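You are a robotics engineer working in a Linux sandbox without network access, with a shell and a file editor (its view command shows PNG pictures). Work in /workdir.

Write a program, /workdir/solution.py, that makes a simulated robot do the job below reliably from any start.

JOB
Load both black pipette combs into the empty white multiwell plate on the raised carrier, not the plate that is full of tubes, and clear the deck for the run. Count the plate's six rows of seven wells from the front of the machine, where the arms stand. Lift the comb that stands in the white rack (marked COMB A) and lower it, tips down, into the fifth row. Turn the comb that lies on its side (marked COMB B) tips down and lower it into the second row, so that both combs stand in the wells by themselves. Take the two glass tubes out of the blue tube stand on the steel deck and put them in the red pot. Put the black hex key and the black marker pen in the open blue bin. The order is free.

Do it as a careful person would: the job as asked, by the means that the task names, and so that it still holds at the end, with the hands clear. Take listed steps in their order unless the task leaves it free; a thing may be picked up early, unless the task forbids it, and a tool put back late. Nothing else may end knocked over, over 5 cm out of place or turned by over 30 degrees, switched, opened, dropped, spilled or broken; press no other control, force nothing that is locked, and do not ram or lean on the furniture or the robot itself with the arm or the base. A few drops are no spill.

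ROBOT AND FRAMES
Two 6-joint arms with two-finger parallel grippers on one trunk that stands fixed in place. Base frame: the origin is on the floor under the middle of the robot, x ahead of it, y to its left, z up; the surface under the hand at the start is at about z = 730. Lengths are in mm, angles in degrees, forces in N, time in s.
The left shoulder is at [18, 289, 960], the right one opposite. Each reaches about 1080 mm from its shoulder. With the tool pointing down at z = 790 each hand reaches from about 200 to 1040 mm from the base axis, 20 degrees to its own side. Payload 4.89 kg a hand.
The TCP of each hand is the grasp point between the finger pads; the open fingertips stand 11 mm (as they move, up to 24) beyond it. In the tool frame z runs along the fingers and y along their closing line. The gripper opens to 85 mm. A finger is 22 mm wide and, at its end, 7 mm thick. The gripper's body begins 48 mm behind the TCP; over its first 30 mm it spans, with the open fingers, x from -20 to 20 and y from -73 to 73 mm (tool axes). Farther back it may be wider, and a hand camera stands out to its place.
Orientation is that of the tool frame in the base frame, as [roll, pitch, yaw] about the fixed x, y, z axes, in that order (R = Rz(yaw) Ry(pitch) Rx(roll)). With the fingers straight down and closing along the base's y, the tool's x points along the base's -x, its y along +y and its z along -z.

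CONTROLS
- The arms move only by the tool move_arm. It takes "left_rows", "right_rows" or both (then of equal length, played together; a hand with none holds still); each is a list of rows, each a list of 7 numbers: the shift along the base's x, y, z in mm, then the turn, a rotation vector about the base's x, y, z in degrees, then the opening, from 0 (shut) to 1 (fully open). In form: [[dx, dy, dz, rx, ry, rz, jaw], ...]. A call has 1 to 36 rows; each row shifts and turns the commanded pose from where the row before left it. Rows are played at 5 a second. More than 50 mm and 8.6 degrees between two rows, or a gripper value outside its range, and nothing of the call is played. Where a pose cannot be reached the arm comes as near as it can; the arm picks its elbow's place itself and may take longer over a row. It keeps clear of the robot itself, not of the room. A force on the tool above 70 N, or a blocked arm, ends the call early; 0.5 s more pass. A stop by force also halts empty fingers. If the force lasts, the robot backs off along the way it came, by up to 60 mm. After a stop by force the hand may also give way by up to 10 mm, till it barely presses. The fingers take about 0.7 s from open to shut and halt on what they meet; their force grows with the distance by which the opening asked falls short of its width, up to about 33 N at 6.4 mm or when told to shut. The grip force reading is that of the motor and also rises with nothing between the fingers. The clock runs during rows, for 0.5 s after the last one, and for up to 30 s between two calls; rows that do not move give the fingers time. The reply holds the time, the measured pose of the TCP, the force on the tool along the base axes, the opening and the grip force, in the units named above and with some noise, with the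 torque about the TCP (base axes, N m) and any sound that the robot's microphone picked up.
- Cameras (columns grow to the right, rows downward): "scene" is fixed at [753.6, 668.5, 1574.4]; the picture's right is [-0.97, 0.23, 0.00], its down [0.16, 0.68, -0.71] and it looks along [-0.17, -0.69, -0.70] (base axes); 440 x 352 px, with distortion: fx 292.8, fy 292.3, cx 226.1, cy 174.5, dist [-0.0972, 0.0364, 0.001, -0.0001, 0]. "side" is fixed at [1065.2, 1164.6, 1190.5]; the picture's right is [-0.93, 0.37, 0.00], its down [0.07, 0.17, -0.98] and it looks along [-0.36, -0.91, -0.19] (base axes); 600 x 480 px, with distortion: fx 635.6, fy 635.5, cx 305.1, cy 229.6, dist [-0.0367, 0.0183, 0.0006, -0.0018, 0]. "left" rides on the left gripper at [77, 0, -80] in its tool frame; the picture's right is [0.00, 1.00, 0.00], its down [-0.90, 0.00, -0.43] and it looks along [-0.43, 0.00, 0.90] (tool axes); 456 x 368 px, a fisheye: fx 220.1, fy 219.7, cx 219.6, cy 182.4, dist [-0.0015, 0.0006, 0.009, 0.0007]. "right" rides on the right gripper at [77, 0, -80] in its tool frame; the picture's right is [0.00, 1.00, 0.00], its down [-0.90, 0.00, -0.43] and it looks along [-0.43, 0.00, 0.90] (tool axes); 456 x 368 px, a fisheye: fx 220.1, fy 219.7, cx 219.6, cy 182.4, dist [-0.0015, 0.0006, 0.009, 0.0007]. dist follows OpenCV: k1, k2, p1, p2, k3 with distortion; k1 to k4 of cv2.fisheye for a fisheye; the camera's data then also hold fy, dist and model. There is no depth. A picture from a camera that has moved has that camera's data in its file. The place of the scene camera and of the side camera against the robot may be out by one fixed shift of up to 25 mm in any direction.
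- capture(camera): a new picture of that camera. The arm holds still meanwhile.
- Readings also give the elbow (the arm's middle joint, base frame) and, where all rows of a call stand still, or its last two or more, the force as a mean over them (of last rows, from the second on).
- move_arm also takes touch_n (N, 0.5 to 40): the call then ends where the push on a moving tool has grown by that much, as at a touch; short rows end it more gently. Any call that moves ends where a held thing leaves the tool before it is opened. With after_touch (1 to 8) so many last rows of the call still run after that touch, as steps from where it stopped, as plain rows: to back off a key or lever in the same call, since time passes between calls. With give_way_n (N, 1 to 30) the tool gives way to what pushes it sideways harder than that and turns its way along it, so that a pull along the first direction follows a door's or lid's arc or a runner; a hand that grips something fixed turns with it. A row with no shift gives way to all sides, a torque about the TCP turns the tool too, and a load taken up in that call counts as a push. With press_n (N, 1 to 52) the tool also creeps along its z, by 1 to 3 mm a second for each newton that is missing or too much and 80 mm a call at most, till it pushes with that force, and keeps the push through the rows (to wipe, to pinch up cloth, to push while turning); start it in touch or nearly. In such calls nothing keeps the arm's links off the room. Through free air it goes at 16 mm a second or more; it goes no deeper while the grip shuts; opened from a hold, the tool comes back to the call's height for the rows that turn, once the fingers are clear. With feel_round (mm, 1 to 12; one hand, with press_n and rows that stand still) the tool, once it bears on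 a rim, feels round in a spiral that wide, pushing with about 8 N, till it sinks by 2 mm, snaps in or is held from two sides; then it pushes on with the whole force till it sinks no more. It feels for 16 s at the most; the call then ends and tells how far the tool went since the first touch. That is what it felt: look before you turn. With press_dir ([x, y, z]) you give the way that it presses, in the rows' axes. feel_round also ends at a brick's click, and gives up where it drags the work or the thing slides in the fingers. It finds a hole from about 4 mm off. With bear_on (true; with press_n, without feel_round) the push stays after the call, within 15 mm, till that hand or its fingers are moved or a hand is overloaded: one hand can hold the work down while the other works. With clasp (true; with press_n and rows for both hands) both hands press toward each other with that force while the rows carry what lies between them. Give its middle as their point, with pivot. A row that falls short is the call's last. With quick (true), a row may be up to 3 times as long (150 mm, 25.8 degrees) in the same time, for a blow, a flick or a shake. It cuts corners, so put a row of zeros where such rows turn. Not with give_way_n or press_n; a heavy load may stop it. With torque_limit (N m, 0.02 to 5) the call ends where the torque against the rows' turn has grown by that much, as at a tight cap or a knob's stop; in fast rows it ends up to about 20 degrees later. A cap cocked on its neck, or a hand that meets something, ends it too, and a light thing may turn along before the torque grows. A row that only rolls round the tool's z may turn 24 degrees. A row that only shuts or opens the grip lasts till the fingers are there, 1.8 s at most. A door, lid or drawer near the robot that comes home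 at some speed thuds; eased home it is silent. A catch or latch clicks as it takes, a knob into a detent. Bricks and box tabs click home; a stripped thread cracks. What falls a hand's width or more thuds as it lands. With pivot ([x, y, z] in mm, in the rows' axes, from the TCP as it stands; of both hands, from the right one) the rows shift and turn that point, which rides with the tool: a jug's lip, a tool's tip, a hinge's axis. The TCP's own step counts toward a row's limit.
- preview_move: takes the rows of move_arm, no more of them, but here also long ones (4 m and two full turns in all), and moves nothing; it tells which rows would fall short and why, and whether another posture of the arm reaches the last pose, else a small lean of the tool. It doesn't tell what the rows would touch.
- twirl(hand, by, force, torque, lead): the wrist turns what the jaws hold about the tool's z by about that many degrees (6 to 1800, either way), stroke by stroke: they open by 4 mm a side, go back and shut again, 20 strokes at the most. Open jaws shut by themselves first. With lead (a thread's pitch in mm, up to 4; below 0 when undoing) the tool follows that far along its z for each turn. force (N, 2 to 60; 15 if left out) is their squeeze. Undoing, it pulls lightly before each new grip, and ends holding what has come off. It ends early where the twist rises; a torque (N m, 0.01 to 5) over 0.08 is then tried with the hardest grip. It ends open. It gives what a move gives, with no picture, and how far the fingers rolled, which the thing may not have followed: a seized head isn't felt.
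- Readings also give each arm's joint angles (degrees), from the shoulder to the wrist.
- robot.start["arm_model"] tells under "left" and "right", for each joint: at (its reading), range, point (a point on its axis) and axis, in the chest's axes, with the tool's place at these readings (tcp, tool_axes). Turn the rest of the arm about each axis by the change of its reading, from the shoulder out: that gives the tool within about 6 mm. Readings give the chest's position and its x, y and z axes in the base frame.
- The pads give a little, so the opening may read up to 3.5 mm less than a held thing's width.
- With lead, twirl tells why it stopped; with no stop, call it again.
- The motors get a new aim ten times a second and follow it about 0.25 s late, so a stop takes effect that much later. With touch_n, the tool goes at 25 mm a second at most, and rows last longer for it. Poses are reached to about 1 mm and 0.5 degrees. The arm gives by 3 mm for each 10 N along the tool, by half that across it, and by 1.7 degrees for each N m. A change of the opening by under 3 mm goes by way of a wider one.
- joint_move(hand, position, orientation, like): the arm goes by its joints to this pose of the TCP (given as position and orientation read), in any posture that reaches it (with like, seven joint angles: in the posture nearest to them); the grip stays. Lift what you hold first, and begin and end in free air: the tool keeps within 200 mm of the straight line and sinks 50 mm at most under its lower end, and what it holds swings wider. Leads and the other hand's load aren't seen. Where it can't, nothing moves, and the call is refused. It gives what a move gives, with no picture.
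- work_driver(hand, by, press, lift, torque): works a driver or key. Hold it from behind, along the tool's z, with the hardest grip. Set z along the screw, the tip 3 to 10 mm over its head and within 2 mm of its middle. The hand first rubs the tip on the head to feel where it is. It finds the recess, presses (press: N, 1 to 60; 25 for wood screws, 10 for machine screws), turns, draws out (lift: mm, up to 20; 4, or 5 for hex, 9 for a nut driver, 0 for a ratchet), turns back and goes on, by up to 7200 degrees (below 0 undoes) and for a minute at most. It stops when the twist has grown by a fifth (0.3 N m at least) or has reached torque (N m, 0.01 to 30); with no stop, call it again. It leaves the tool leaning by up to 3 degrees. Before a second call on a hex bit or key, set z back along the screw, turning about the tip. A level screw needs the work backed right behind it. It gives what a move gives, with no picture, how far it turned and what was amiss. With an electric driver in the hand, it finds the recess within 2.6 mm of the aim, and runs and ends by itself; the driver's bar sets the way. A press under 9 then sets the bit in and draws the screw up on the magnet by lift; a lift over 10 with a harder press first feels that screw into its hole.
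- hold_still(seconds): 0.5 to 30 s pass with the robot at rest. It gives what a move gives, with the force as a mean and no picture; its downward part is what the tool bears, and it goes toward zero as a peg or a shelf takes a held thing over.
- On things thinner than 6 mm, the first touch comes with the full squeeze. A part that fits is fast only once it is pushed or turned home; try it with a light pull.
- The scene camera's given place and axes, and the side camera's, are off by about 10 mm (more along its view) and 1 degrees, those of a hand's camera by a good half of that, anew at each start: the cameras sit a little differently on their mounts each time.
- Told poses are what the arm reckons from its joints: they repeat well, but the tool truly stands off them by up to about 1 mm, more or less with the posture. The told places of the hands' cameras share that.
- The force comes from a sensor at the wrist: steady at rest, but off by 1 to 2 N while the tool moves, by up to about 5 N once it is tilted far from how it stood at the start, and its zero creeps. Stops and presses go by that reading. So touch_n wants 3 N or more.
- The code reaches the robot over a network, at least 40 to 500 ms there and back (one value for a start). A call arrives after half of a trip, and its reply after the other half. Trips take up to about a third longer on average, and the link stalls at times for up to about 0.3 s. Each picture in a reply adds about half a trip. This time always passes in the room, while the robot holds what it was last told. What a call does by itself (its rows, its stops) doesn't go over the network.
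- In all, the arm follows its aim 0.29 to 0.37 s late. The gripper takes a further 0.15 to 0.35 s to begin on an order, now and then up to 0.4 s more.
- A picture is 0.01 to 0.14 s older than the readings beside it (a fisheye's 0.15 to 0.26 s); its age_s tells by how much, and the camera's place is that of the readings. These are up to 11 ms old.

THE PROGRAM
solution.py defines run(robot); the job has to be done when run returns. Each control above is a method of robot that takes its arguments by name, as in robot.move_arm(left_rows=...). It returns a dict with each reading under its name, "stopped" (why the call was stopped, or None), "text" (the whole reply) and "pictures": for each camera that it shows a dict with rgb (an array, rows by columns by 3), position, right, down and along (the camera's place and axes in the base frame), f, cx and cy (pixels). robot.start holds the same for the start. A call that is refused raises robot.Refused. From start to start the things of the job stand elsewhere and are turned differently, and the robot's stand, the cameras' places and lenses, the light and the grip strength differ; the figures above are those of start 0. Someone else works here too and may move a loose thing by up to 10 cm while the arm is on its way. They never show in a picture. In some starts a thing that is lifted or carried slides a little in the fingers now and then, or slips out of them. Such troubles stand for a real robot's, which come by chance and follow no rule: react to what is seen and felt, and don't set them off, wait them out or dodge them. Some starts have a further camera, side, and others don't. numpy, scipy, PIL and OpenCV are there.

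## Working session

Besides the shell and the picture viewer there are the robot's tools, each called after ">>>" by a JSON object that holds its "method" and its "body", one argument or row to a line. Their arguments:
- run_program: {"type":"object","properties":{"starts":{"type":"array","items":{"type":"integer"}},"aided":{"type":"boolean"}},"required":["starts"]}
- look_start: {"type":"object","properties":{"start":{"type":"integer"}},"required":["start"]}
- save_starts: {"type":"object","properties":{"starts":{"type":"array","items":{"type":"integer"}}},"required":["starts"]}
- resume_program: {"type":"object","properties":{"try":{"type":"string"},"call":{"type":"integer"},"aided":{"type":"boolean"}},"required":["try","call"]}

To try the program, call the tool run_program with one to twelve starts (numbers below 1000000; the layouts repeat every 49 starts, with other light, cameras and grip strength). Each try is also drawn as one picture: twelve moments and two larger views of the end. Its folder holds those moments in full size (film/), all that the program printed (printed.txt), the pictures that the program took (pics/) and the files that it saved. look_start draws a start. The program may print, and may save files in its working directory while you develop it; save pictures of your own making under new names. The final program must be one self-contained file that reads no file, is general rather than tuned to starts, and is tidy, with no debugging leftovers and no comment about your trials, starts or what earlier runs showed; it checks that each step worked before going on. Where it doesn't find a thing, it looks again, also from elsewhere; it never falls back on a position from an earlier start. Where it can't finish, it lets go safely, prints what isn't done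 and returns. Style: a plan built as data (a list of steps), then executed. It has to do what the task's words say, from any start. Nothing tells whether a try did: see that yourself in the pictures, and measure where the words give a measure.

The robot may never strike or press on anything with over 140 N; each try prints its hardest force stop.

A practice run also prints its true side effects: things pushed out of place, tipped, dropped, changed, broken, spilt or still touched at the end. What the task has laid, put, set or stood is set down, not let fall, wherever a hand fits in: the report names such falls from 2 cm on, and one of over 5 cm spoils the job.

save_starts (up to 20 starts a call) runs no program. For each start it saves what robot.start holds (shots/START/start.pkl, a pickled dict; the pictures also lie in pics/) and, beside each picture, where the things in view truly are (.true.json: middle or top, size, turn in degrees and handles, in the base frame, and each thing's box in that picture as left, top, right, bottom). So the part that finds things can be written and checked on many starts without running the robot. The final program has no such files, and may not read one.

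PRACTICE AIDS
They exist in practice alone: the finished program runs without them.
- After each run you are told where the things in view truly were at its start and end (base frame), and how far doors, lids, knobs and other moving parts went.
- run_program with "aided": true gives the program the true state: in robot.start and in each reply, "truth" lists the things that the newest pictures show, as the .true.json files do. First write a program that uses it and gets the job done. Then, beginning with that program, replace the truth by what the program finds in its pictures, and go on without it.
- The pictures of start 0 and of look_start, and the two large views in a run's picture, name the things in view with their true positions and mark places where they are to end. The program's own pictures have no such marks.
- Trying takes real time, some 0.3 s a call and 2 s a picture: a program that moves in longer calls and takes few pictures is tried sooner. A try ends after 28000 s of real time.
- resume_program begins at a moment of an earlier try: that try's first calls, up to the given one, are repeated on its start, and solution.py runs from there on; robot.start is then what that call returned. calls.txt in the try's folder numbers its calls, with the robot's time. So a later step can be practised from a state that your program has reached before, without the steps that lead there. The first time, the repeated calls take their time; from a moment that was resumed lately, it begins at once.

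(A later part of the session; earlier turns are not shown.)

```bash
cd /workdir && cat src/p4_things.py
```

```text
# ---------------------------------------------------------------- the things of the job

def best_fit(fits):
    return max(fits, key=lambda fit: fit[0], default=(0.0, None))


class Rest:
    """A way to lie on a level surface, and a point that then stands out in a layer of the picture."""

    def __init__(self, layer, mark, attitude=np.eye(4)):
        self.layer, self.mark, self.attitude = layer, mark, attitude


class Thing:
    """A kind of thing: its shape, the room it takes, how it can lie, and the least score of a true fit.

    After a turn by the period it looks the same.
    """

    def __init__(self, shape, bulk, rests, least, period=360):
        self.shape, self.bulk, self.rests, self.least, self.period = shape, bulk, rests, least, period
        self.middle = (shape.corners.min(0) + shape.corners.max(0)) / 2
        self.radius = np.linalg.norm(shape.corners - self.middle, axis=1).max()
        self.points = np.vstack([box_points(*box[:2], 14) for box in bulk])

    def lowest(self, pose):
        return apply(pose, self.shape.corners)[:, 2].min()

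    def track(self, views, pose, reach=2.0, free=False):
        """(score, pose) of the best fit within some grains of a pose; on the same level unless free."""
        spread = reach * self.shape.grain
        swing = np.degrees(spread / self.radius) if self.period else 0.0
        pose = self.shape.search(views, pose, [spread, spread, spread * free, swing * free, swing * free, swing],
                                 shift(apply(pose, self.middle)))
        return self.shape.score(views, pose), pose

    def guesses(self, view, rest, level, allowed):
        """Rough (agreement, pose) pairs: the best few for each patch of marks in a picture."""
        step, found = 1.3 * self.shape.grain, []
        lever = np.linalg.norm(self.shape.corners - rest.mark, axis=1).max()
        stride = 30 / np.ceil(30 / np.degrees(1.3 * step / lever))
        fan = sorted(np.arange(stride / 2 - 15, 15, stride), key=abs) if self.period else [0]
        mark = apply(rest.attitude, rest.mark)
        centred = shift(-mark[:2], level - min(self.lowest(rest.attitude), 0)) @ rest.attitude
        spots = view.on_level(view.marks(rest.layer), apply(centred, rest.mark)[2])
        steep = unit(view.eye - spots)[:, 2] > 0.6
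        spots = np.unique(np.round(spots[steep & allowed(spots) & view.shows(spots), :2] / step), axis=0)
        patches = np.floor(spots * step / 90)
        for patch in np.unique(patches, axis=0):
            here, best = spots[(patches == patch).all(1)] * step, []
            here = here[np.argsort(np.linalg.norm(here - here.mean(0), axis=1))]
            for yaw in range(0, self.period or 1, 30):
                trials = np.repeat([turn(Z, yaw + more) @ centred for more in fan], len(here), axis=0)
                trials[:, :2, 3] += np.tile(here, (len(fan), 1))
                value = self.shape.agreement([view], trials, 1.0)
                best.append((value.max(), trials[value.argmax()]))
            found += sorted(best, key=lambda guess: -guess[0])[:4]
        return found

    def spot(self, views, rest, level, allowed):
        """(score, pose) of the best fit anywhere in the pictures that is allowed."""
        def showing(pose):
            return [view for view in views if view.shows(apply(pose, [rest.mark]))[0]]

        guesses = [(value + self.shape.agreement(showing(pose), pose[None], 1.0)[0], pose)
                   for view in views for value, pose in self.guesses(view, rest, level, allowed)
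                   if showing(pose) and allowed(apply(pose, self.points)).mean() > 0.85]
        tried = []
        for _, pose in sorted(guesses, key=lambda guess: -guess[0]):
            if len(tried) < 8 and all(np.any(np.greater(apart(pose, other), (self.shape.grain, 10)))
                                      for other in tried):
                tried.append(pose)
        return best_fit(self.track(showing(pose), pose, 1.2) for pose in tried)


def pipette(y=0.0):
    """The parts of one glass tube that stands on its white tip."""
    return [rod(0, y, 4, 1.8, 16.3, PLAIN, crease=0), rod(0, y, 7.3, 25.6, 90.6, GLASS, opaque=False, crease=0),
            rod(0, y, 11.5, 90.6, 92, PLAIN, opaque=False, crease=0)]


def comb_shape():
    """Origin at the middle tip, x from the glass toward the back plate, z along the handle."""
    parts = [block((0, -100, 61), (25, 100, 88.3), BLACK, crease=0),
             block((8, -100, 52.5), (25, 100, 62), BLACK, crease=0),
             block((11.5, -100, 87), (25, 100, 100.3), BLACK, crease=0),
             block((25, -100, 60.5), (30.2, 100, 100.3), PLAIN), block((11.5, -100, 100.3), (30.2, 100, 105.5), PLAIN),
             block((3.5, -51.5, 105.5), (30.6, 51.5, 113.5), CREAM), block((4, -29, 113.5), (31, 29, 120.8), CREAM),
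             rod(HANDLE_X, 0, 12.5, 120.8, 161, PLAIN)]
    for y in WELLS.holes[:7, 1]:
        parts += pipette(y) + [rod(0, y, 8.2, 76.3, 81.2, GLASS, crease=0)]
    return Shape(parts, 6.0)


def bin_shape():
    """Origin under the middle of the floor, x toward the low front."""
    blue = dict(look=[(BLUE, 1, 1.0)], crease=0)
    walls = [prism([(side * 66, 0), (side * 70, 0), (side * 75, 124.5), (side * 71, 124.5)], -114, 114,
                   pose=turn(unit(X + Y + Z), 120), **blue) for side in (-1, 1)]
    return Shape(walls + [block((-111, -69, 0), (111, 69, 5), **blue), block((111, -69, 0), (117, 69, 69), **blue),
                          block((-112, -72, 0), (-110, 72, 114), **blue),
                          block((-117, -74, 113), (-107, 74, 124.5), **blue)], 14.0)


HANDLE_X = 16.5
FLOOR = 5.0                                  # of the pot and the bin, above the deck
LYING = shift(0, 0, 9) @ turn(Y, 90)

COMB = Thing(comb_shape(),
             [((-7, -92, 0), (7, 92, 52)), ((-12, -101, 52), (31, 101, 105)), ((3, -52, 105), (31, 52, 121)),
              ((4, -12.5, 121), (29, 12.5, 161), 12.5)],
             [Rest(GREY, (14, 14, 58), turn(Y, 90)), Rest(DETAIL, (30, 0, 108), turn(Y, -86))], 0.33)
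BIN = Thing(bin_shape(),
            [((-118, -76, 0), (118, -66.5, 65)), ((-118, -76, 65), (118, -69.5, 126)),
             ((-118, 66.5, 0), (118, 76, 65)), ((-118, 69.5, 65), (118, 76, 126)),
             ((-118, -76, 0), (-109, 76, 110)), ((-118, -76, 110), (-100, 76, 126)),
             ((108, -76, 0), (118, 76, 70))],
            [Rest(BLUE, (0, 0, 60))], 0.2)
POT = Thing(Shape([rod(0, 0, 38.7, 0, 86, [(RED, 1, 1.0)], taper=1.22, crease=0)], 10.0),
            [((-47, -47, 0), (47, 47, 86), 47, 5)], [Rest(RED, (0, 0, 60))], 0.3, period=0)
STAND = Thing(Shape([block((-20.3, -92.7, 15), (20.3, 92.7, 50.5), [(BLUE, 1, 1.0)])], 8.0),
              [((-21, -93, 0), (21, 93, 50)), ((-25, -97, 0), (25, 97, 9))], [Rest(BLUE, (0, 0, 50))], 0.3, period=180)
TUBE = Thing(Shape(pipette(), 3.0),
             [((-7.5, -7.5, 0), (7.5, 7.5, 88), 7.5), ((-11.5, -11.5, 88), (11.5, 11.5, 92), 11.5)],
             [], 0.2)
PEN = Thing(Shape([rod(0, 0, 9, 18, 67, BLACK, pose=LYING, crease=0.7),
                   rod(0, 0, 8.3, -60.5, 18, GLASS, pose=LYING, crease=0),
                   rod(0, 0, 8.4, -67.5, -60.5, BLACK, pose=LYING, crease=0.7)], 6.0, slim=True),
            [((-68, -9, 0), (68, 9, 18))], [Rest(GREY, (42, 0, 9))], 0.4)
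KEY = Thing(Shape([block((-47.5, -2.5, 1), (44, 2.5, 4), BLACK, crease=0),
                   block((42.5, 1, 1), (47.5, 33, 4), BLACK, crease=0)], 3.5, slim=True),
            [((-48, -3, 0), (48, 3, 5)), ((42, -3, 0), (48, 33, 5))],
            [Rest(GREY, (20, 0, 2.5), shift(0, 0, 2.5) @ turn(X, roll) @ shift(0, 0, -2.5)) for roll in (0, 180)], 0.4)

# How a lying tube shows in the relief: (brightness, from and to along it, from and to beside its axis)
TUBE_PATTERN = [(1.2, 2, 16, -1, 4), (-0.8, 17, 22, -1, 4), (0.45, 23, 95, -1, 2.5),
                (-0.55, 24, 90, 5.5, 8), (-1.3, 89, 94, 7, 12)]


def lying_tubes(views, middle, reach, pitch=1.25):
    """(likeness, pose) of what looks most like a tube on the deck near a point, the best first.

    Glass on steel has next to no edges, so the pictures are laid over each other on the deck
    and their fine detail is compared with the pattern of a tube.
    """
    span = np.arange(-reach - 55, reach + 55, pitch)
    ground = np.stack(np.meshgrid(span + middle[0], span + middle[1], [DECK + 8]), -1)[:, :, 0]
    sheet, count = np.zeros((2, len(span), len(span)), np.float32)
    for view in views:
        shown = view.shows(ground.reshape(-1, 3)).reshape(sheet.shape) & (unit(view.eye - ground)[..., 2] > 0.6)
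        shown = cv2.erode(shown.astype(np.uint8), np.ones((9, 9), np.uint8))
        sheet += np.tanh(pick(view.relief(), view.project(ground)) / 0.03) * shown
        count += shown
    sheet /= np.maximum(count, 1)
    power = sheet ** 2 + np.where(count > 0, 0.004, 0.1).astype(np.float32)
    xs, ys = np.meshgrid(*[np.arange(-48, 49) * pitch] * 2)
    found = []
    for yaw in range(0, 360, 3):
        local = (xs + 1j * ys) * np.exp(-1j * np.radians(yaw))
        along, beside = local.real + 46, np.abs(local.imag)
        pattern = sum(value * ((a < along) & (along < b) & (c < beside) & (beside < d))
                      for value, a, b, c, d in TUBE_PATTERN)
        window = ((-8 < along) & (along < 100) & (beside < 17)).astype(float)
        pattern = (cv2.GaussianBlur(pattern, (0, 0), 1.0) - cv2.GaussianBlur(pattern, (0, 0), 2.6)) * window
        likeness = cv2.filter2D(sheet, -1, pattern / np.linalg.norm(pattern)) \
            / np.sqrt(cv2.filter2D(power, -1, window).clip(1e-3))
        likeness[np.hypot(*np.meshgrid(span, span)) > reach] = 0
        top = np.unravel_index(likeness.argmax(), likeness.shape)
        found.append((likeness[top], shift(ground[top]) @ turn(Z, yaw) @ turn(Y, 86) @ shift(0, 0, -46)))
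    distinct = []
    for fit in sorted(found, key=lambda fit: -fit[0]):
        if all(np.linalg.norm(apply(fit[1] - pose, TUBE.middle)) > 40 for _, pose in distinct):
            distinct.append(fit)
    return distinct
```

```bash
cd /workdir && cat src/p5_cell.py
```

```text
# ---------------------------------------------------------------- what the robot knows of the deck

THINGS = {"bin": BIN, "pot": POT, "stand": STAND, "pen": PEN, "key": KEY, "tube": TUBE,
          "comb A": COMB, "comb B": COMB}

# The machine as boxes in the frame of the empty plate's wells, and the rack in that of its free holes
MACHINE = {"carrier": [((-140, -385, -52), (140, 128, 14)), ((-98, -430, -260), (140, 30, -52))],
           "conveyor": [((195, -600, -260), (420, 900, 43)), ((145, -600, -260), (195, 130, -17)),
                        ((145, 505, -260), (195, 900, -17))],
           "panel": [((-285, -800, -260), (0, -505, -147))],
           "left end": [((0, 640, -260), (420, 1000, -107)), ((-280, 700, -260), (0, 900, -217)),
                        ((-280, 880, -260), (0, 1100, 3))]}
RACK = ((-88, -112, -44), (32, 112, 0))
WELL_TOP, WELL_BOTTOM = 12.0, -24.0           # from the level at which the wells look dark
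RACK_ROWS, RACK_DEPTH = 68.0, 38.0

# Where the cameras look first, and the hand attitudes (heading, lean, spin) that calibrate them
PLATE_LOOKOUTS = [(830, -180), (890, -240), (890, -110), (750, -240), (750, -110), (830, 20), (830, -380)]
RACK_LOOKOUTS = [(680, 340), (720, 260), (720, 420), (600, 340), (780, 340), (660, 160), (660, 520)]
SURVEY_LOOKOUTS = [(450, -430), (450, -130), (660, -130), (470, 150), (640, -450), (680, 150)]
REAR_LOOKOUTS = [(880, 100), (880, 380), (470, 420), (670, 400), (800, -120)]
PLATE_ATTITUDES = [(0, 20, -130), (-30, 30, -100), (30, 30, -100), (-60, 30, -160),
                   (0, 30, 100), (0, 15, 140), (90, 30, 120)]
RACK_ATTITUDES = [(0, 25, -90, -25), (-90, 30, -90, -25), (180, 30, -60, -25), (0, -22, 0, 0),
                  (180, 30, 60, 25), (135, 30, 90, 25), (0, 25, 90, 25)]


class Cell:
    """The two arms, and the poses of all that has been found so far."""

    def __init__(self, robot):
        self.robot, self.reading = robot, robot.start
        self.left, self.right = Arm(self, "left"), Arm(self, "right")
        self.plate, self.rack = None, None
        self.poses, self.lost = {}, {}
        self.tubes_in_pot, self.glass_in_pot = 0, 0.0
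        self.obstacles = {"deck": [Obstacle(np.eye(4), (150, -1500, 0), (1600, 1500, DECK))],
                          "unseen deck": [Obstacle(np.eye(4), (280, -1500, 0), (1600, 1500, DECK + 170))],
                          "unseen machine": [Obstacle(np.eye(4), (600, -700, 0), (1600, 20, DECK + 290))]}

    def other(self, arm):
        return self.left if arm is self.right else self.right

    def note(self, name, pose):
        """Remember where a thing is; None if it is in a hand or lost."""
        self.poses[name] = pose
        self.obstacles[name] = [] if pose is None else [Obstacle(pose, *box) for box in THINGS[name].bulk]

    def lose(self, name, pose):
        """Forget a thing, but not where it was last."""
        self.lost[name] = apply(pose, THINGS[name].middle)
        self.note(name, None)

    def whereabouts(self, name):
        pose = self.poses.get(name)
        return self.lost.get(name, self.rack[:3, 3]) if pose is None else apply(pose, THINGS[name].middle)

    def arm_for(self, name):
        """The nearer arm for a comb; for the rest the right one, as far as it reaches well."""
        left, right = (np.linalg.norm((self.whereabouts(name) - arm.chain.base)[:2])
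                       for arm in (self.left, self.right))
        return self.right if right < left or (right < 800 and THINGS[name] is not COMB) else self.left

    def around(self, name):
        """The obstacles that can hide a thing or be in its place."""
        skip = (name, "deck", "unseen deck", "pen", "key", "tube")
        return [box for key, group in self.obstacles.items() if key not in skip for box in group]

    def covered(self, name, views):
        for view in views:
            view.covers = self.around(name)
        return views

    def park(self, arm):
        side = 1 if arm is self.left else -1
        goal = shift(320, 600 * side, 1180) @ pointing(20 * side)
        if apart(arm.pose, goal)[0] > 30:
            arm.travel(goal, settle=0)

    def use(self, arm):
        self.park(self.other(arm))
        return arm

    def look_at(self, arm, point, distance, spin=0):
        """A picture of a point from above, with the least lean that the arm's reach allows."""
        heading = arm.heading(point)
        return arm.look_from(viewpoint(point, distance + more, pointing(heading + veer, lean, spin))
                             for lean in (0, 12, 24, 36, 48) for more in (0, 60) for veer in (0, 25, -25))

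    # -- the fixed things, which also calibrate the cameras

    def _calibrate(self, arm, grid, lookouts, viewpoints):
        for lookout in lookouts:
            view = arm.look_from(lookout)
            rough = grid.find(view) if view else None
            if rough is not None:
                views = [view] + [arm.look_from(choices) for choices in viewpoints(rough[:3, 3])]
                try:
                    pose, arm.mount = grid.calibrate([view for view in views if view])
                    return pose
                except Failed as trouble:
                    print(f"{arm.side} camera: {trouble}")
        raise Failed("no grid of holes found")

    def find_plate(self):
        def above(point, heading, lean, spin):
            return [shift(point) @ pointing(heading, lean + more, spin) @ shift(-LENS) for more in (0, 6, 12)]

        self.plate = self._calibrate(
            self.use(self.right), WELLS,
            [above((x, y, DECK + 550), 0, 20, -130) for x, y in PLATE_LOOKOUTS],
            lambda middle: [above(middle + (-5, 0, 230), *attitude) for attitude in PLATE_ATTITUDES])
        del self.obstacles["unseen machine"]
        self.obstacles.update({name: [Obstacle(self.plate, *box) for box in boxes]
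                               for name, boxes in MACHINE.items()})

    def find_rack(self):
        self.rack = self._calibrate(
            self.use(self.left), RACK_HOLES,
            [[shift(x, y, DECK + 420) @ pointing(0, -12) @ shift(-LENS)] for x, y in RACK_LOOKOUTS],
            lambda middle: [[viewpoint(middle, distance, pointing(*attitude[:3]), 10, attitude[3])
                             for distance in (260, 300, 340)] for attitude in RACK_ATTITUDES])
        self.obstacles["rack"] = [Obstacle(self.rack, *RACK)]
        for name, point, distance in (("comb A", apply(self.rack, (-RACK_ROWS, 0, 60)), 260),
                                      ("comb B", np.array([*REAR_LOOKOUTS[0], DECK]), 380)):
            self.lost[name] = point
            view = self.look_at(self.left, point, distance)
            if view:
                self.accept(name, *(self.in_rack(name, view) if name == "comb A" else self.lying(name, [view])))

    def row(self, number):
        """The frame of a comb that stands upright in this row, counted from the front."""
        return self.plate @ shift(WELLS.holes[7 * (number - 1), 0], 0, WELL_BOTTOM)

    # -- the loose things

    def accept(self, name, score, pose, part=1.0):
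        """Note a fit if it is good enough; True if it is."""
        good = score > part * THINGS[name].least
        if good:
            self.note(name, pose)
        return good

    def standing(self, name, views, guess):
        """(score, pose) of a comb that stands in holes near a guess."""
        self.covered(name, views)
        pose = COMB.shape.search(views, guess, [3, 2, 3, 0.7, 6, 1.5], guess @ shift(0, 0, 35))
        return COMB.shape.score(views, pose), pose

    def in_rack(self, name, view):
        """(score, pose) of a comb that stands or leans in the holes of the rack."""
        self.covered(name, [view])
        guesses = [self.rack @ shift(row, 0, 0) @ turn(Z, facing) @ turn(Y, lean)
                   @ shift(0, 0, 0.2 * abs(lean) - RACK_DEPTH) for row in (-RACK_ROWS, 0)
                   for facing in (0, 180) for lean in range(-35, 36, 5)]
        guesses.sort(key=lambda guess: -COMB.shape.agreement([view], guess[None], 1.0)[0])
        return best_fit(self.standing(name, [view], guess) for guess in guesses[:6])

    def across_rack(self, name, view):
        """(score, pose) of a comb that lies on the rack or against it."""
        self.covered(name, [view])
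        guesses = []
        for facing, lean, x in itertools.product((0, 180), range(-120, 121, 10), range(-210, 151, 10)):
            attitude = turn(Z, facing) @ turn(Y, lean) @ shift(-COMB.middle)
            points = apply(attitude, COMB.points)
            borne = (RACK[0][0] < points[:, 0] + x) & (points[:, 0] + x < RACK[1][0])
            heights = points[:, 2] - np.where(borne, RACK[1][2], RACK[0][2])
            feet = points[heights < heights.min() + 8, 0]
            if borne[heights < heights.min() + 8].any() and feet.min() < 0 < feet.max():
                trials = np.array([self.rack @ placed(x, y, -heights.min(), yaw) @ attitude
                                   for y in sorted(range(-80, 81, 8), key=abs)
                                   for yaw in sorted(range(-20, 21, 4), key=abs)])
                value = COMB.shape.agreement([view], trials, 1.0)
                guesses.append((value.max(), trials[value.argmax()]))
        guesses.sort(key=lambda guess: -guess[0])
        return best_fit(COMB.track([view], guess, 1.2, free=True) for _, guess in guesses[:8])

    def lying(self, name, views):
        """(score, pose) of a thing that is anywhere on the open deck in these pictures."""
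        def allowed(points):
            room = np.min([box.distance(points) for box in self.around(name)], axis=0)
            return (room > -2) & (points[:, 0] > 200) & (np.hypot(points[:, 0], points[:, 1]) < 1200)

        thing = THINGS[name]
        return best_fit(thing.spot(self.covered(name, views), rest, DECK, allowed) for rest in thing.rests)

    def spot(self, name, view):
        """Look for a thing anywhere in a picture; True if it is there."""
        fits = [self.lying(name, [view])]
        if THINGS[name] is COMB and np.linalg.norm((view.eye - self.rack[:3, 3])[:2]) < 300:
            fits += [self.in_rack(name, view), self.across_rack(name, view)]
        return self.accept(name, *best_fit(fits))

    def confirm(self, name, view):
        """Find a thing again in a picture, where it was or anywhere else; True if it is there."""
        score, pose = THINGS[name].track(self.covered(name, [view]), self.poses[name])
        if THINGS[name] is COMB:
            more, free = COMB.track([view], pose, 0.8, free=True)
            if more > score + 0.03 or abs(COMB.lowest(pose) - DECK) > 0.1:
                score, pose = more, free
        return self.accept(name, score, pose) or self.spot(name, view)

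    def survey(self):
        """Find the loose things in pictures of the whole deck."""
        arm, views = self.use(self.right), []
        for x, y in SURVEY_LOOKOUTS:
            views += filter(None, [self.look_at(arm, np.array([x, y, DECK]), 420)])
            if len(views) >= 4 and all([self.accept(name, *self.lying(name, views))
                                        for name in ("bin", "pot", "stand")]):
                break
        else:
            raise Failed("the bin, the pot and the stand were not all seen")
        self.obstacles.pop("unseen deck", None)
        for name in ("pen", "key"):
            self.accept(name, *self.lying(name, views))

    def lookouts(self, name):
        """The points of the deck to search for a thing, beginning where it was last."""
        last = np.r_[self.whereabouts(name)[:2], DECK]
        points = [np.array([x, y, DECK]) for x, y in SURVEY_LOOKOUTS + REAR_LOOKOUTS]
        return [last] + sorted(points, key=lambda point: np.linalg.norm(point - last))

    def look_closely(self, name, arm):
        """Find a thing again from near by; True if it is there."""
        if self.poses.get(name) is not None:
            for distance, spin in ((180, 0), (330, 60)):
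                view = self.look_at(self.use(arm or self.arm_for(name)), self.whereabouts(name),
                                    distance + THINGS[name].radius, spin)
                if view and self.confirm(name, view):
                    return True
            self.lose(name, self.poses[name])
        return False

    def locate(self, name, arm=None):
        """The pose of a thing from a close picture; it is searched for if it isn't where it was."""
        if self.look_closely(name, arm):
            return self.poses[name]
        for point in self.lookouts(name):
            view = self.look_at(self.use(arm or (self.left if point[1] > 0 else self.right)), point, 380)
            if view and self.spot(name, view) and self.look_closely(name, arm):
                return self.poses[name]
        raise Lost(f"the {name} is nowhere to be seen")
```

```bash
cd /workdir && cat src/p6_job.py
```

```text
# ---------------------------------------------------------------- taking and putting

def roomiest(options, room, enough, what):
    """The first option with enough room, or else the one with the most."""
    best = (0.0, None)
    for option in options:
        best = max(best, (room(option), option), key=lambda pair: pair[0])
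        if best[0] >= enough:
            break
    if best[1] is None:
        raise Failed(f"no room for the hand {what}")
    return best[1]


def resting(point, orientation, width):
    """The tool pose whose fingertips, shut on this width, come down to a point and no lower."""
    sag = 11 * abs(orientation[2, 0]) + (width / 2 + 7) * abs(orientation[2, 1])
    return backed(shift(point + sag * Z) @ orientation, fingertip(width))


def approach(cell, arm, name, plan, opening, look_again, away=backed):
    """Stand over a thing with a grasp for it that a last picture from there has borne out."""
    cell.use(arm)
    for _ in range(4):
        before = cell.poses[name]
        grasp = plan(before)
        arm.opening = opening
        arm.travel(away(grasp, 100))
        if not look_again(arm.look()):
            cell.lose(name, before)
            raise Failed(f"the {name} is no longer there")
        distance, angle = apart(before, cell.poses[name])
        if distance < 8 and angle < 6:
            return cell.poses[name] @ inverse(before) @ grasp
    raise Failed(f"the {name} keeps moving")


def close_in(arm, grasp):
    """Go down to a grasp, ready to stop if something is in the way."""
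    arm.line(shift(0.5 * (arm.pose - grasp)[:3, 3]) @ grasp, 20)
    if arm.feel(grasp, 7.0, 5.0):
        raise Failed("the fingers met something on the way")
    arm.trim(grasp)


def take(cell, arm, name, width, opening):
    """Shut the fingers on a thing toward an opening, and make sure that it is between them."""
    arm.grip(opening)
    if not arm.grips(width):
        raise Failed(f"the fingers missed the {name}")
    arm.held = Held(name, inverse(arm.pose) @ cell.poses[name], width, [cell.poses[name]])
    cell.note(name, None)


def carry(arm, curve, speed):
    """Take the held thing off its place along a curve of the tool, and remember the way back."""
    arm.held.way += [curve(part) @ arm.held.pose for part in np.linspace(0, 1, 9)[1:]]
    arm.follow(curve, speed)


def over(cell, arm, vessel, plan, height):
    """Carry the held thing over its place in a vessel that a last picture from there has borne out."""
    for _ in range(4):
        if cell.poses[vessel] is None:
            cell.locate(vessel, arm)
        before, goal = cell.poses[vessel], plan()
        if goal is None:
            raise Failed(f"no room for the hand in the {vessel}")
        arm.travel(lifted(goal, height))
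        if not cell.confirm(vessel, arm.look()):
            cell.locate(vessel, arm)
            continue
        distance, angle = apart(before, cell.poses[vessel])
        if distance < 8 and angle < 6:
            goal = cell.poses[vessel] @ inverse(before) @ goal
            arm.trim(lifted(goal, height))
            return goal
    raise Failed(f"the {vessel} keeps moving")


def lower(arm, goal, margin):
    """Lower the held thing until it rests on the floor of a vessel."""
    arm.held.free_at = arm.pose[2, 3]
    if not arm.feel(lifted(goal, margin), 8.0, 5.0):
        arm.feel(lifted(goal, -6), 3.5, 1.6)
    if arm.pose[2, 3] - goal[2, 3] > 25:
        raise Failed(f"the {arm.held.name} caught on something above the floor")


def let_go(cell, arm, spare, away):
    """Open the fingers by so much and draw the hand away; the thing is noted where it was let go."""
    held, arm.held = arm.held, None
    cell.note(held.name, arm.pose @ held.pose)
    arm.grip(held.width + spare)
    arm.line(away(arm.pose), 20)


def put_back(cell, arm):
    """Take the held thing back the way it came, and set it down."""
    *way, top = [pose @ inverse(arm.held.pose) for pose in arm.held.way]
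    if arm.held.free_at > arm.pose[2, 3]:
        arm.line(lifted(arm.pose, arm.held.free_at - arm.pose[2, 3]), 14)
    try:
        arm.travel(top)
    except Failed:
        way = [lifted(arm.pose, DECK - arm.pose[2, 3])]
    for pose in way[::-1]:
        if arm.feel(pose, 10.0):
            break
    let_go(cell, arm, 14, lambda pose: backed(pose, 100))


def recover(cell):
    """After a failed step: set down what is held, and get both hands clear."""
    for arm in (cell.left, cell.right):
        try:
            if arm.held:
                put_back(cell, arm)
            elif arm.clearance(arm.joints) < 20 or arm.pose[2, 3] < DECK + 100:
                arm.grip(max(arm.opening, arm.gap + 8))
                arm.line(backed(arm.pose, 90), 14)
        except (Failed, cell.robot.Refused) as trouble:
            print(f"{arm.side} arm: {trouble}")


# ---------------------------------------------------------------- pen and key into the bin

# Where each can be taken (point, direction of the bar there), the rolls of the hand that it allows,
# its thickness, and the opening to ask for: a hard squeeze would make the key shoot out
HOLDS = {"pen": ([((x, 0, 0), X) for x in (3, 25, -20, 45, -45)], (0, 14, -14), 17.0, 13.0),
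         "key": ([((14, 0, 0), X), ((45, 21, 0), Y), ((-15, 0, 0), X), ((-36, 0, 0), X)], (0,), 5.5, 3.3)}


def place_in_bin(cell, arm, name, held, width):
    """(room, tool pose) that lays the thing on the bin's floor with the hand clear of the walls."""
    points, options = apply(held, THINGS[name].points), []
    lean = np.degrees(np.arctan(held[0, 2] / held[2, 2]))          # of the tool, when the thing is level
    for heading, slope, x in itertools.product((180, 0), (0, -8, 8), range(-70, 71, 14)):
        orientation = pointing(heading, lean + slope)
        spread = apply(orientation, points)
        goal = cell.poses["bin"] @ shift(x, 0, FLOOR - spread[:, 2].min()) @ orientation
        joints = arm.chain.solve(goal)
        if joints is not None:
            room = arm.clearance(joints, width + 11, points, ("deck", "pen", "key"))
            beside = arm.clearance(joints, width + 11, points, ("deck", "bin", name))
            options.append((min(room, 4) + 0.1 * min(beside, 8) - 0.1 * abs(slope) - 0.001 * abs(x), room, goal))
    for _, room, goal in sorted(options, key=lambda option: -option[0])[:8]:
        if arm.room([lifted(goal, 150), goal], gap=width, load=points, ignore=("deck", "pen", "key")) > room - 1:
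            return room, goal
    return -np.inf, None


def flat_grasp(cell, arm, name, pose):
    """A grasp across a thing that lies on the deck, from which it can also be laid in the bin."""
    holds, rolls, width, _ = HOLDS[name]
    options = []
    for (rank, (point, along)), flip, lean, roll in itertools.product(
            enumerate(holds), (0, 180), (0, 10, -10, 18, -18, 26, -26, 34, -34), rolls):
        orientation = pointing(bearing(pose[:3, :3] @ along) + flip, lean) @ turn(X, roll)
        tips = np.r_[apply(pose, point)[:2], DECK + 0.15 * width]
        options.append((abs(lean) + 12 * rank + 2 * abs(roll), resting(tips, orientation, width)))

    def room(grasp):
        here = arm.room([backed(grasp, 100), grasp], gap=width + 14, ignore=("deck", name))
        return here if here <= 0 else min(here, 3 * place_in_bin(cell, arm, name, inverse(grasp) @ pose, width)[0])

    return roomiest([grasp for _, grasp in sorted(options, key=lambda option: option[0])],
                    room, 11, f"at the {name}")


def within_bin(cell, points):
    return (np.abs(apply(inverse(cell.poses["bin"]), points)[..., :2]) < (112, 69)).all(-1)


def lies_in_bin(cell, name):
    """Look into the bin for a thing."""
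    thing, arm = THINGS[name], cell.use(cell.right)
    for spin in (0, 70, -70):
        view = cell.look_at(arm, apply(cell.poses["bin"], (0, 0, FLOOR)), 280, spin)
        if view and cell.confirm("bin", view):
            fits = [thing.spot(cell.covered(name, [view]), rest, DECK + FLOOR,
                               lambda points: within_bin(cell, points)) for rest in thing.rests]
            if cell.accept(name, *best_fit(fits), 0.8):
                return True
    return False


def stow(cell, name):
    """Take the pen or the key from the deck and lay it in the bin."""
    *_, width, opening = HOLDS[name]
    if cell.poses["bin"] is None:
        cell.locate("bin")
    if within_bin(cell, cell.whereabouts(name)) and lies_in_bin(cell, name):
        return
    try:
        cell.locate(name)
    except Lost:
        if lies_in_bin(cell, name):
            return
        raise
    arm = cell.arm_for(name)
    grasp = approach(cell, arm, name, lambda pose: flat_grasp(cell, arm, name, pose), width + 14,
                     lambda view: cell.confirm(name, view))
    if width > 10:
        close_in(arm, grasp)
    else:
        close_in(arm, lifted(grasp, 6))
        arm.feel(lifted(grasp, -5), 4.0, 1.0)
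        arm.press(3.5)
    take(cell, arm, name, width, opening)
    start = arm.pose
    carry(arm, lambda part: backed(start, 100 * part), 20)
    lower(arm, over(cell, arm, "bin", lambda: place_in_bin(cell, arm, name, arm.held.pose, width)[1], 150), 10)
    let_go(cell, arm, 11, lambda pose: lifted(pose, 150))
    if not lies_in_bin(cell, name):
        raise Failed(f"the {name} is not to be seen in the bin")


# ---------------------------------------------------------------- tubes into the pot

STAND_HOLES = [(0, 36.0 * k, 11) for k in range(-2, 3)]          # where a tube's tip rests


def fit_tube(cell, views, guess):
    """(score, pose) of a tube that stands in a hole near a guess."""
    pose = TUBE.shape.search(cell.covered("tube", views), guess, [0.7, 0.7, 1, 3, 3, 0], guess @ shift(0, 0, 25))
    return TUBE.shape.score(views, pose), pose


def tube_in_stand(cell, arm):
    """Look from two sides for a tube in the stand; True if there is one."""
    stand = cell.locate("stand", arm)
    views = [arm.look_from(viewpoint(apply(stand, (0, 0, 70)), distance, pointing(heading, lean))
                           for lean in (12, 24) for distance in (200, 250)) for heading in (-35, 35)]
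    fits = [fit_tube(cell, list(filter(None, views)), stand @ shift(hole)) for hole in STAND_HOLES]
    return cell.accept("tube", *best_fit(fits))


def draw_tube(cell, arm):
    """Take a tube by its flange and draw it out of the stand."""
    def plan(pose):
        options = [resting(apply(pose, (0, 0, 78)), pointing(heading, lean), 23)
                   for lean in (0, 10, 20) for heading in (0, 30, -30, 60, -60, 90, -90)]
        return roomiest(options, lambda grasp: arm.room([backed(grasp, 100), grasp], gap=44, ignore=("tube",)),
                        15, "at the tube")

    close_in(arm, approach(cell, arm, "tube", plan, 44, lambda view: cell.accept(
        "tube", *fit_tube(cell, [view], cell.poses["tube"]), 0.7)))
    take(cell, arm, "tube", 23, 18.5)
    start = arm.pose
    carry(arm, lambda part: lifted(start, 100 * part), 12)


def find_lying_tube(cell, arm):
    """The pose of a tube that has fallen on the deck."""
    def tubes_near(point, distance, spins, reach):
        views = list(filter(None, [cell.look_at(arm, point, distance, spin) for spin in spins]))
        for view in views:
            view.covers = cell.around("tube") + cell.obstacles.get("pen", []) + cell.obstacles.get("key", [])
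        return lying_tubes(views, point, reach)

    for point in cell.lookouts("tube"):
        for rough, guess in tubes_near(point, 330, (0, 70), 200)[:2]:
            if rough > 0.32:
                likeness, pose = tubes_near(apply(guess, TUBE.middle), 230, (-50, 0, 50), 40)[0]
                if likeness > 0.45:
                    return pose
    raise Lost("a tube is nowhere to be seen")


def pick_up_tube(cell, arm):
    """Take a lying tube aslant, so that either end of it can go down into the pot."""
    found = find_lying_tube(cell, arm)

    def room(option):
        pose, grasp = option
        here = arm.room([backed(grasp, 100), grasp], gap=30, ignore=("deck", "tube"))
        return here if here <= 0 else min(here, place_in_pot(cell, arm, inverse(grasp) @ pose, 15)[0])

    pose, grasp = roomiest([(pose, resting(np.r_[apply(pose, (0, 0, 56))[:2], DECK + 2.5],
                                           pointing(bearing(pose[:3, 2]), lean), 15))
                            for lean in (-50, -40, -30) for pose in (found, found @ shift(0, 0, 92) @ turn(X, 180))],
                           room, 10, "at the lying tube")
    cell.note("tube", pose)
    arm.opening = 30
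    arm.travel(backed(grasp, 100))
    close_in(arm, grasp)
    take(cell, arm, "tube", 15, 10.0)
    carry(arm, lambda part: backed(grasp, 100 * part), 14)


def place_in_pot(cell, arm, held, width):
    """(room, tool pose) that stands a tube on the pot's floor, leaning away from the one before."""
    side, best = (-1) ** cell.tubes_in_pot, (0.0, None)
    for (offset, lean), heading in itertools.product(((9, 7), (-2, 16), (-12, 25)),
                                                     (0, 30, -30, 60, -60, 120, -120, 180)):
        goal = (cell.poses["pot"] @ turn(Z, heading) @ shift(offset * side, 0, FLOOR) @ turn(Y, lean * side)
                @ turn(Z, -bearing(-held[0, :3])) @ inverse(held))
        way, hand = [lifted(goal, 110), goal], dict(gap=width + 8, load=np.zeros((0, 3)))
        room = min(arm.room(way, ignore=("deck", "pot", "tube"), **hand),
                   6 * arm.room(way, ignore=("deck", "tube"), **hand))
        best = max(best, (room, goal), key=lambda option: option[0])
        if room > 12:
            break
    return best


def one_more_in_pot(cell, arm):
    """Look whether more of the pot's red inside is paled by glass than before."""
    for spin in (0, 70):
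        view = cell.look_at(arm, apply(cell.poses["pot"], (0, 0, 80)), 190, spin)
        if view and cell.confirm("pot", view):
            mouth = box_points((-40, -40, 80), (40, 40, 80), 1.0)
            mouth = apply(cell.poses["pot"], mouth[np.hypot(mouth[:, 0], mouth[:, 1]) < 40])
            colours = pick(view.layers(1.0), view.project(mouth[view.shows(mouth)]))
            pale = np.mean(colours[:, RED] < 0.45 * colours[:, GREY])
            if pale > cell.glass_in_pot + 0.035:
                cell.tubes_in_pot, cell.glass_in_pot = cell.tubes_in_pot + 1, pale
                return True
    return False


def discard_tube(cell):
    """Put one more tube into the pot: from the stand, or from the deck if it has fallen."""
    arm = cell.use(cell.right)
    if cell.poses["pot"] is None:
        cell.locate("pot", arm)
    if "tube" in cell.lost and one_more_in_pot(cell, arm):
        return
    (draw_tube if tube_in_stand(cell, arm) else pick_up_tube)(cell, arm)
    lower(arm, over(cell, arm, "pot", lambda: place_in_pot(cell, arm, arm.held.pose, arm.held.width)[1], 110), 15)
    let_go(cell, arm, 8, lambda pose: lifted(pose, 110))
    pose = cell.poses["tube"]
    cell.note("tube", None)
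    if not one_more_in_pot(cell, arm):
        cell.lose("tube", pose)
        raise Failed("the tube is not to be seen in the pot")


# ---------------------------------------------------------------- combs into the plate

HOVER = WELL_TOP - WELL_BOTTOM + 22


def seats(cell, row):
    """Frames to stand a comb in, the best first: its row, or the rack to take it anew from there.

    A comb leans toward its back plate, so both combs should have it on the same side.
    """
    in_rack = cell.rack @ shift(-RACK_ROWS, 0, -RACK_DEPTH)
    return [frame @ turn(Z, facing) for facing in (0, 180) for frame in (cell.row(row), in_rack)]


def seat_room(arm, name, held, frame):
    """The room that the arm has to stand a comb, held so, in a frame."""
    points, goal = apply(held, COMB.points), frame @ inverse(held)
    above = arm.room([lifted(goal, HOVER + 30), lifted(goal, HOVER)], gap=25, load=points, ignore=(name,))
    return above if above <= 0 else min(above, arm.room([lifted(goal, HOVER), goal, backed(goal, 70)],
                                                        gap=45, load=points[:0], ignore=(name,)))


def take_standing(cell, name, row):
    """Draw a comb straight up out of the holes it stands in; (arm, frame to stand it in)."""
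    def room(option):
        grip, frame = option
        grasp = cell.poses[name] @ grip
        here = arm.room([backed(grasp, 100), grasp, lifted(grasp, 120)], gap=55, ignore=(name,))
        return here if here <= 0 else min(here, seat_room(arm, name, inverse(grip), frame))

    arm = cell.use(cell.right)
    grip, frame = roomiest([(shift(HANDLE_X, 0, 147) @ pointing(heading + facing, lean),
                             cell.row(row) @ turn(Z, facing)) for facing in (0, 180)
                            for lean in (45, 55, 35, 65) for heading in (30, 20, 40, 10)], room, 15, f"at {name}")
    close_in(arm, approach(cell, arm, name, lambda pose: pose @ grip, 55, lambda view: cell.accept(
        name, *cell.standing(name, [view], cell.poses[name]), 0.85)))
    take(cell, arm, name, 25, 0)
    start, comb = arm.pose, arm.pose @ arm.held.pose
    pivot, axis = apply(comb, (0, 0, 18)), unit(np.cross(comb[:3, 2], Z))
    carry(arm, lambda part: lifted(turned(start, pivot, axis, tilt(comb) * min(1.0, 4 * part)), 120 * part), 12)
    return arm, frame


def lying_grasp(pose, lean, roll=0):
    """A grasp from above on the handle of a lying comb, leaning toward its end and rolled about it."""
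    orientation = turn(pose[:3, 2], roll) @ pointing(bearing(pose[:3, 2]), lean + 90 - tilt(pose))
    tips = apply(pose, (HANDLE_X, 0, 136 + 0.27 * abs(lean))) + 10 * orientation[:3, 2]
    return resting(np.r_[tips[:2], max(tips[2] - 5, DECK + 2)], orientation, 25)


def tipping(pose, grasp):
    """The tool's curve that tips a lying comb up, borne by the deck at first, and then lifts it."""
    middle, axis = apply(pose, (HANDLE_X, 0, 83)), unit(np.cross(pose[:3, 2], Z))
    spare = 2 if COMB.lowest(pose) < DECK + 3 and abs(tilt(pose) - 88) < 6 else 60

    def curve(part):
        comb = turned(pose, middle, axis, tilt(pose) * part)
        rise = COMB.lowest(pose) - COMB.lowest(comb) + spare * part
        return lifted(comb, rise + 120 * max(0.0, (part - 0.55) / 0.45) ** 1.5) @ inverse(pose) @ grasp

    return curve


def tipping_room(arm, name, pose, slant):
    grasp = lying_grasp(pose, *slant)
    if arm.chain.solve(lifted(grasp, 100)) is None:
        return -np.inf
    way = [lifted(grasp, 100)] + [tipping(pose, grasp)(part) for part in np.linspace(0, 1, 7)]
    return arm.room(way, gap=40, ignore=("deck", name))


def plan_slide(arm, name, pose, slant):
    """(lean of the grasp, new pose) to slide a lying comb to where the arm can tip it up, or None."""
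    free, middle = dict(gap=45, ignore=("deck", name)), apply(pose, COMB.middle)
    moves = sorted(itertools.product(range(-250, 151, 25), range(-150, 151, 25), range(-180, 180, 15)),
                   key=lambda move: np.hypot(1.3 * move[0], move[1]) + abs(move[2]))

    def room(there):
        farther = shift(12 * unit(middle - arm.chain.base) * (X + Y)) @ there
        if tipping_room(arm, name, farther, slant) < 15:
            return 0.0
        goal = lying_grasp(there, lean)
        return min(arm.room([grasp, goal], load=load, **free) + crowding, arm.room([goal, backed(goal, 110)], **free))

    try:
        lean = roomiest((0, 8, 16, 22, 28, -10, -22, -35, -50), lambda lean: arm.room(
            [backed(lying_grasp(pose, lean), 100), lying_grasp(pose, lean)], **free), 15, f"at {name}")
        grasp = lying_grasp(pose, lean)
        load = apply(inverse(grasp) @ pose, COMB.points)
        crowding = max(0.0, 10 - arm.room([grasp], load=load, **free))
        return lean, roomiest((shift(dx, dy, 0) @ turned(pose, middle, Z, swing) for dx, dy, swing in moves),
                              room, 8, f"to slide {name}")
    except Failed:
        return None


def slide(cell, arm, name, lean, there):
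    close_in(arm, approach(cell, arm, name, lambda now: lying_grasp(now, lean), 45,
                           lambda view: cell.confirm(name, view)))
    take(cell, arm, name, 25, 0)
    start, goal = arm.pose, there @ inverse(arm.held.pose)
    carry(arm, lambda part: lifted(blend(start, goal, part), min(1.5, 12 * part, 12 - 12 * part)), 10)
    let_go(cell, arm, 20, lambda now: backed(now, 110))


def take_lying(cell, name, row):
    """Turn a lying comb tips down by its handle; (arm, frame to stand it in).

    If it lies out of reach for that, it is only slid to a better place, and the result is None.
    """
    pose, near = cell.poses[name], cell.arm_for(name)
    for frame, arm in itertools.product(seats(cell, row), (near, cell.other(near))):
        rooms = {(lean, roll): seat_room(arm, name, inverse(lying_grasp(pose, lean, roll)) @ pose, frame)
                 for leans in ((-16, -20), (-35,), (-50,)) for roll in (0, 6, -6, 11, -11) for lean in leans}
        slants = sorted((slant for slant in rooms if rooms[slant] > 2), key=lambda slant: -min(rooms[slant], 12))
        for slant in slants:
            if tipping_room(arm, name, pose, slant) > 8:
                close_in(arm, approach(cell, arm, name, lambda now: lying_grasp(now, *slant), 40,
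                                       lambda view: cell.confirm(name, view), lifted))
                take(cell, arm, name, 25, 0)
                carry(arm, tipping(arm.pose @ arm.held.pose, arm.pose), 12)
                return arm, frame
        move = plan_slide(arm, name, pose, slants[0]) if slants else None
        if move:
            return slide(cell, arm, name, *move)
    raise Failed(f"no way to take {name} as it lies")


def measure_held_comb(arm):
    """See how the comb sits in the fingers now."""
    view, tool = arm.look(), arm.pose
    guess, about = tool @ arm.held.pose, tool.copy()
    about[:3, 0] = unit(np.cross(tool[:3, 1], guess[:3, 2]))
    about[:3, 2] = np.cross(about[:3, 0], tool[:3, 1])
    poses = [COMB.shape.search([view], guess, widen * np.array([3, 2, 4, 1.5, 5, 3]), about) for widen in (0.5, 1, 2)]
    score, pose = best_fit((COMB.shape.score([view], pose), pose) for pose in poses)
    if score < COMB.least:
        arm.stay()
        raise Failed(f"{arm.held.name} is not to be seen in the hand")
    arm.held.pose = inverse(tool) @ pose


def seat(arm, frame):
    """Lower the held comb into a row of holes until its tips rest on their bottoms."""
    measure_held_comb(arm)
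    if seat_room(arm, arm.held.name, arm.held.pose, frame) <= 0:
        raise Failed("no room for the hand over the holes")
    arm.travel(lifted(frame, HOVER + 15) @ inverse(arm.held.pose))
    for dx, dy in ((0, 0), (0, 0), (2.5, 0), (-2.5, 0), (0, 2.5), (0, -2.5), (5, 0), (-5, 0)):
        aim = shift(dx, dy, 0) @ frame
        for _ in range(3):
            measure_held_comb(arm)
            distance, angle = apart(arm.pose @ arm.held.pose, lifted(aim, HOVER))
            arm.line(lifted(aim, HOVER) @ inverse(arm.held.pose), 10, settle=2)
            if distance < 2 and angle < 1.5:
                break
        goal = aim @ inverse(arm.held.pose)
        arm.trim(lifted(goal, HOVER))
        arm.held.free_at = arm.pose[2, 3]
        arm.feel(lifted(goal, -8), 6.0, 2.5)
        if arm.pose[2, 3] - goal[2, 3] < 6:
            return
        arm.line(lifted(goal, HOVER), 8, settle=2)
    raise Failed("the tips do not go into the holes")


def stands_in_row(cell, name, row):
    """Look whether a comb stands in its row, down to the bottom of the wells."""
    frame = cell.row(row)
    if np.linalg.norm((cell.whereabouts(name) - frame[:3, 3])[:2]) > 60:
        return False
    arm = cell.use(cell.arm_for(name))
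    for spin in (0, 40, -40):
        view = cell.look_at(arm, apply(frame, (0, 0, 100)), 230, spin)
        if view:
            score, pose = best_fit(cell.standing(name, [view], frame @ turn(Z, facing) @ turn(Y, 6))
                                   for facing in (0, 180))
            miss = np.abs(apply(inverse(frame), pose[:3, 3]))
            if (miss < (8, 6, 6)).all() and tilt(pose) < 13 and cell.accept(name, score, pose, 0.85):
                return True
    return False


def load_comb(cell, name, row):
    """Bring a comb, wherever it stands or lies, to stand in its row."""
    for _ in range(6):
        if stands_in_row(cell, name, row):
            return
        if cell.poses.get(name) is None or tilt(cell.poses[name]) > 45:
            cell.locate(name)
        taken = (take_standing if tilt(cell.poses[name]) <= 45 else take_lying)(cell, name, row)
        if taken:
            seat(*taken)
            let_go(cell, taken[0], 20, lambda pose: backed(pose, 70))
    raise Failed(f"{name} is not seen standing in row {row}")


# ---------------------------------------------------------------- the plan

# (title, action, its arguments, whether the later steps depend on it)
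PLAN = [("find the empty plate", Cell.find_plate, (), True),
        ("find the rack", Cell.find_rack, (), True),
        ("survey the deck", Cell.survey, (), True),
        ("first tube into the pot", discard_tube, (), False),
        ("second tube into the pot", discard_tube, (), False),
        ("hex key into the bin", stow, ("key",), False),
        ("marker pen into the bin", stow, ("pen",), False),
        ("comb A into the fifth row", load_comb, ("comb A", 5), False),
        ("comb B into the second row", load_comb, ("comb B", 2), False),
        ("comb A still in its row", load_comb, ("comb A", 5), False),
        ("left hand clear", lambda cell: cell.park(cell.left), (), False),
        ("right hand clear", lambda cell: cell.park(cell.right), (), False)]


def attempt(cell, title, action, arguments):
    """Try a step up to five times, or until two searches have failed; True if it worked."""
    left = 5
    while left > 0:
        try:
            action(cell, *arguments)
            print(f"done: {title}")
            return True
        except (Failed, cell.robot.Refused) as trouble:
            print(f"{title}: {trouble}")
            left -= 3 if isinstance(trouble, Lost) else 1
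            recover(cell)
    return False


def run(robot):
    cell, undone = Cell(robot), []
    for number, (title, action, arguments, vital) in enumerate(PLAN):
        if not attempt(cell, title, action, arguments):
            undone.append(title)
            if vital:
                undone += [step[0] for step in PLAN[number + 1:]]
                break
    print("not done: " + "; ".join(undone) if undone else "the job is done")
```

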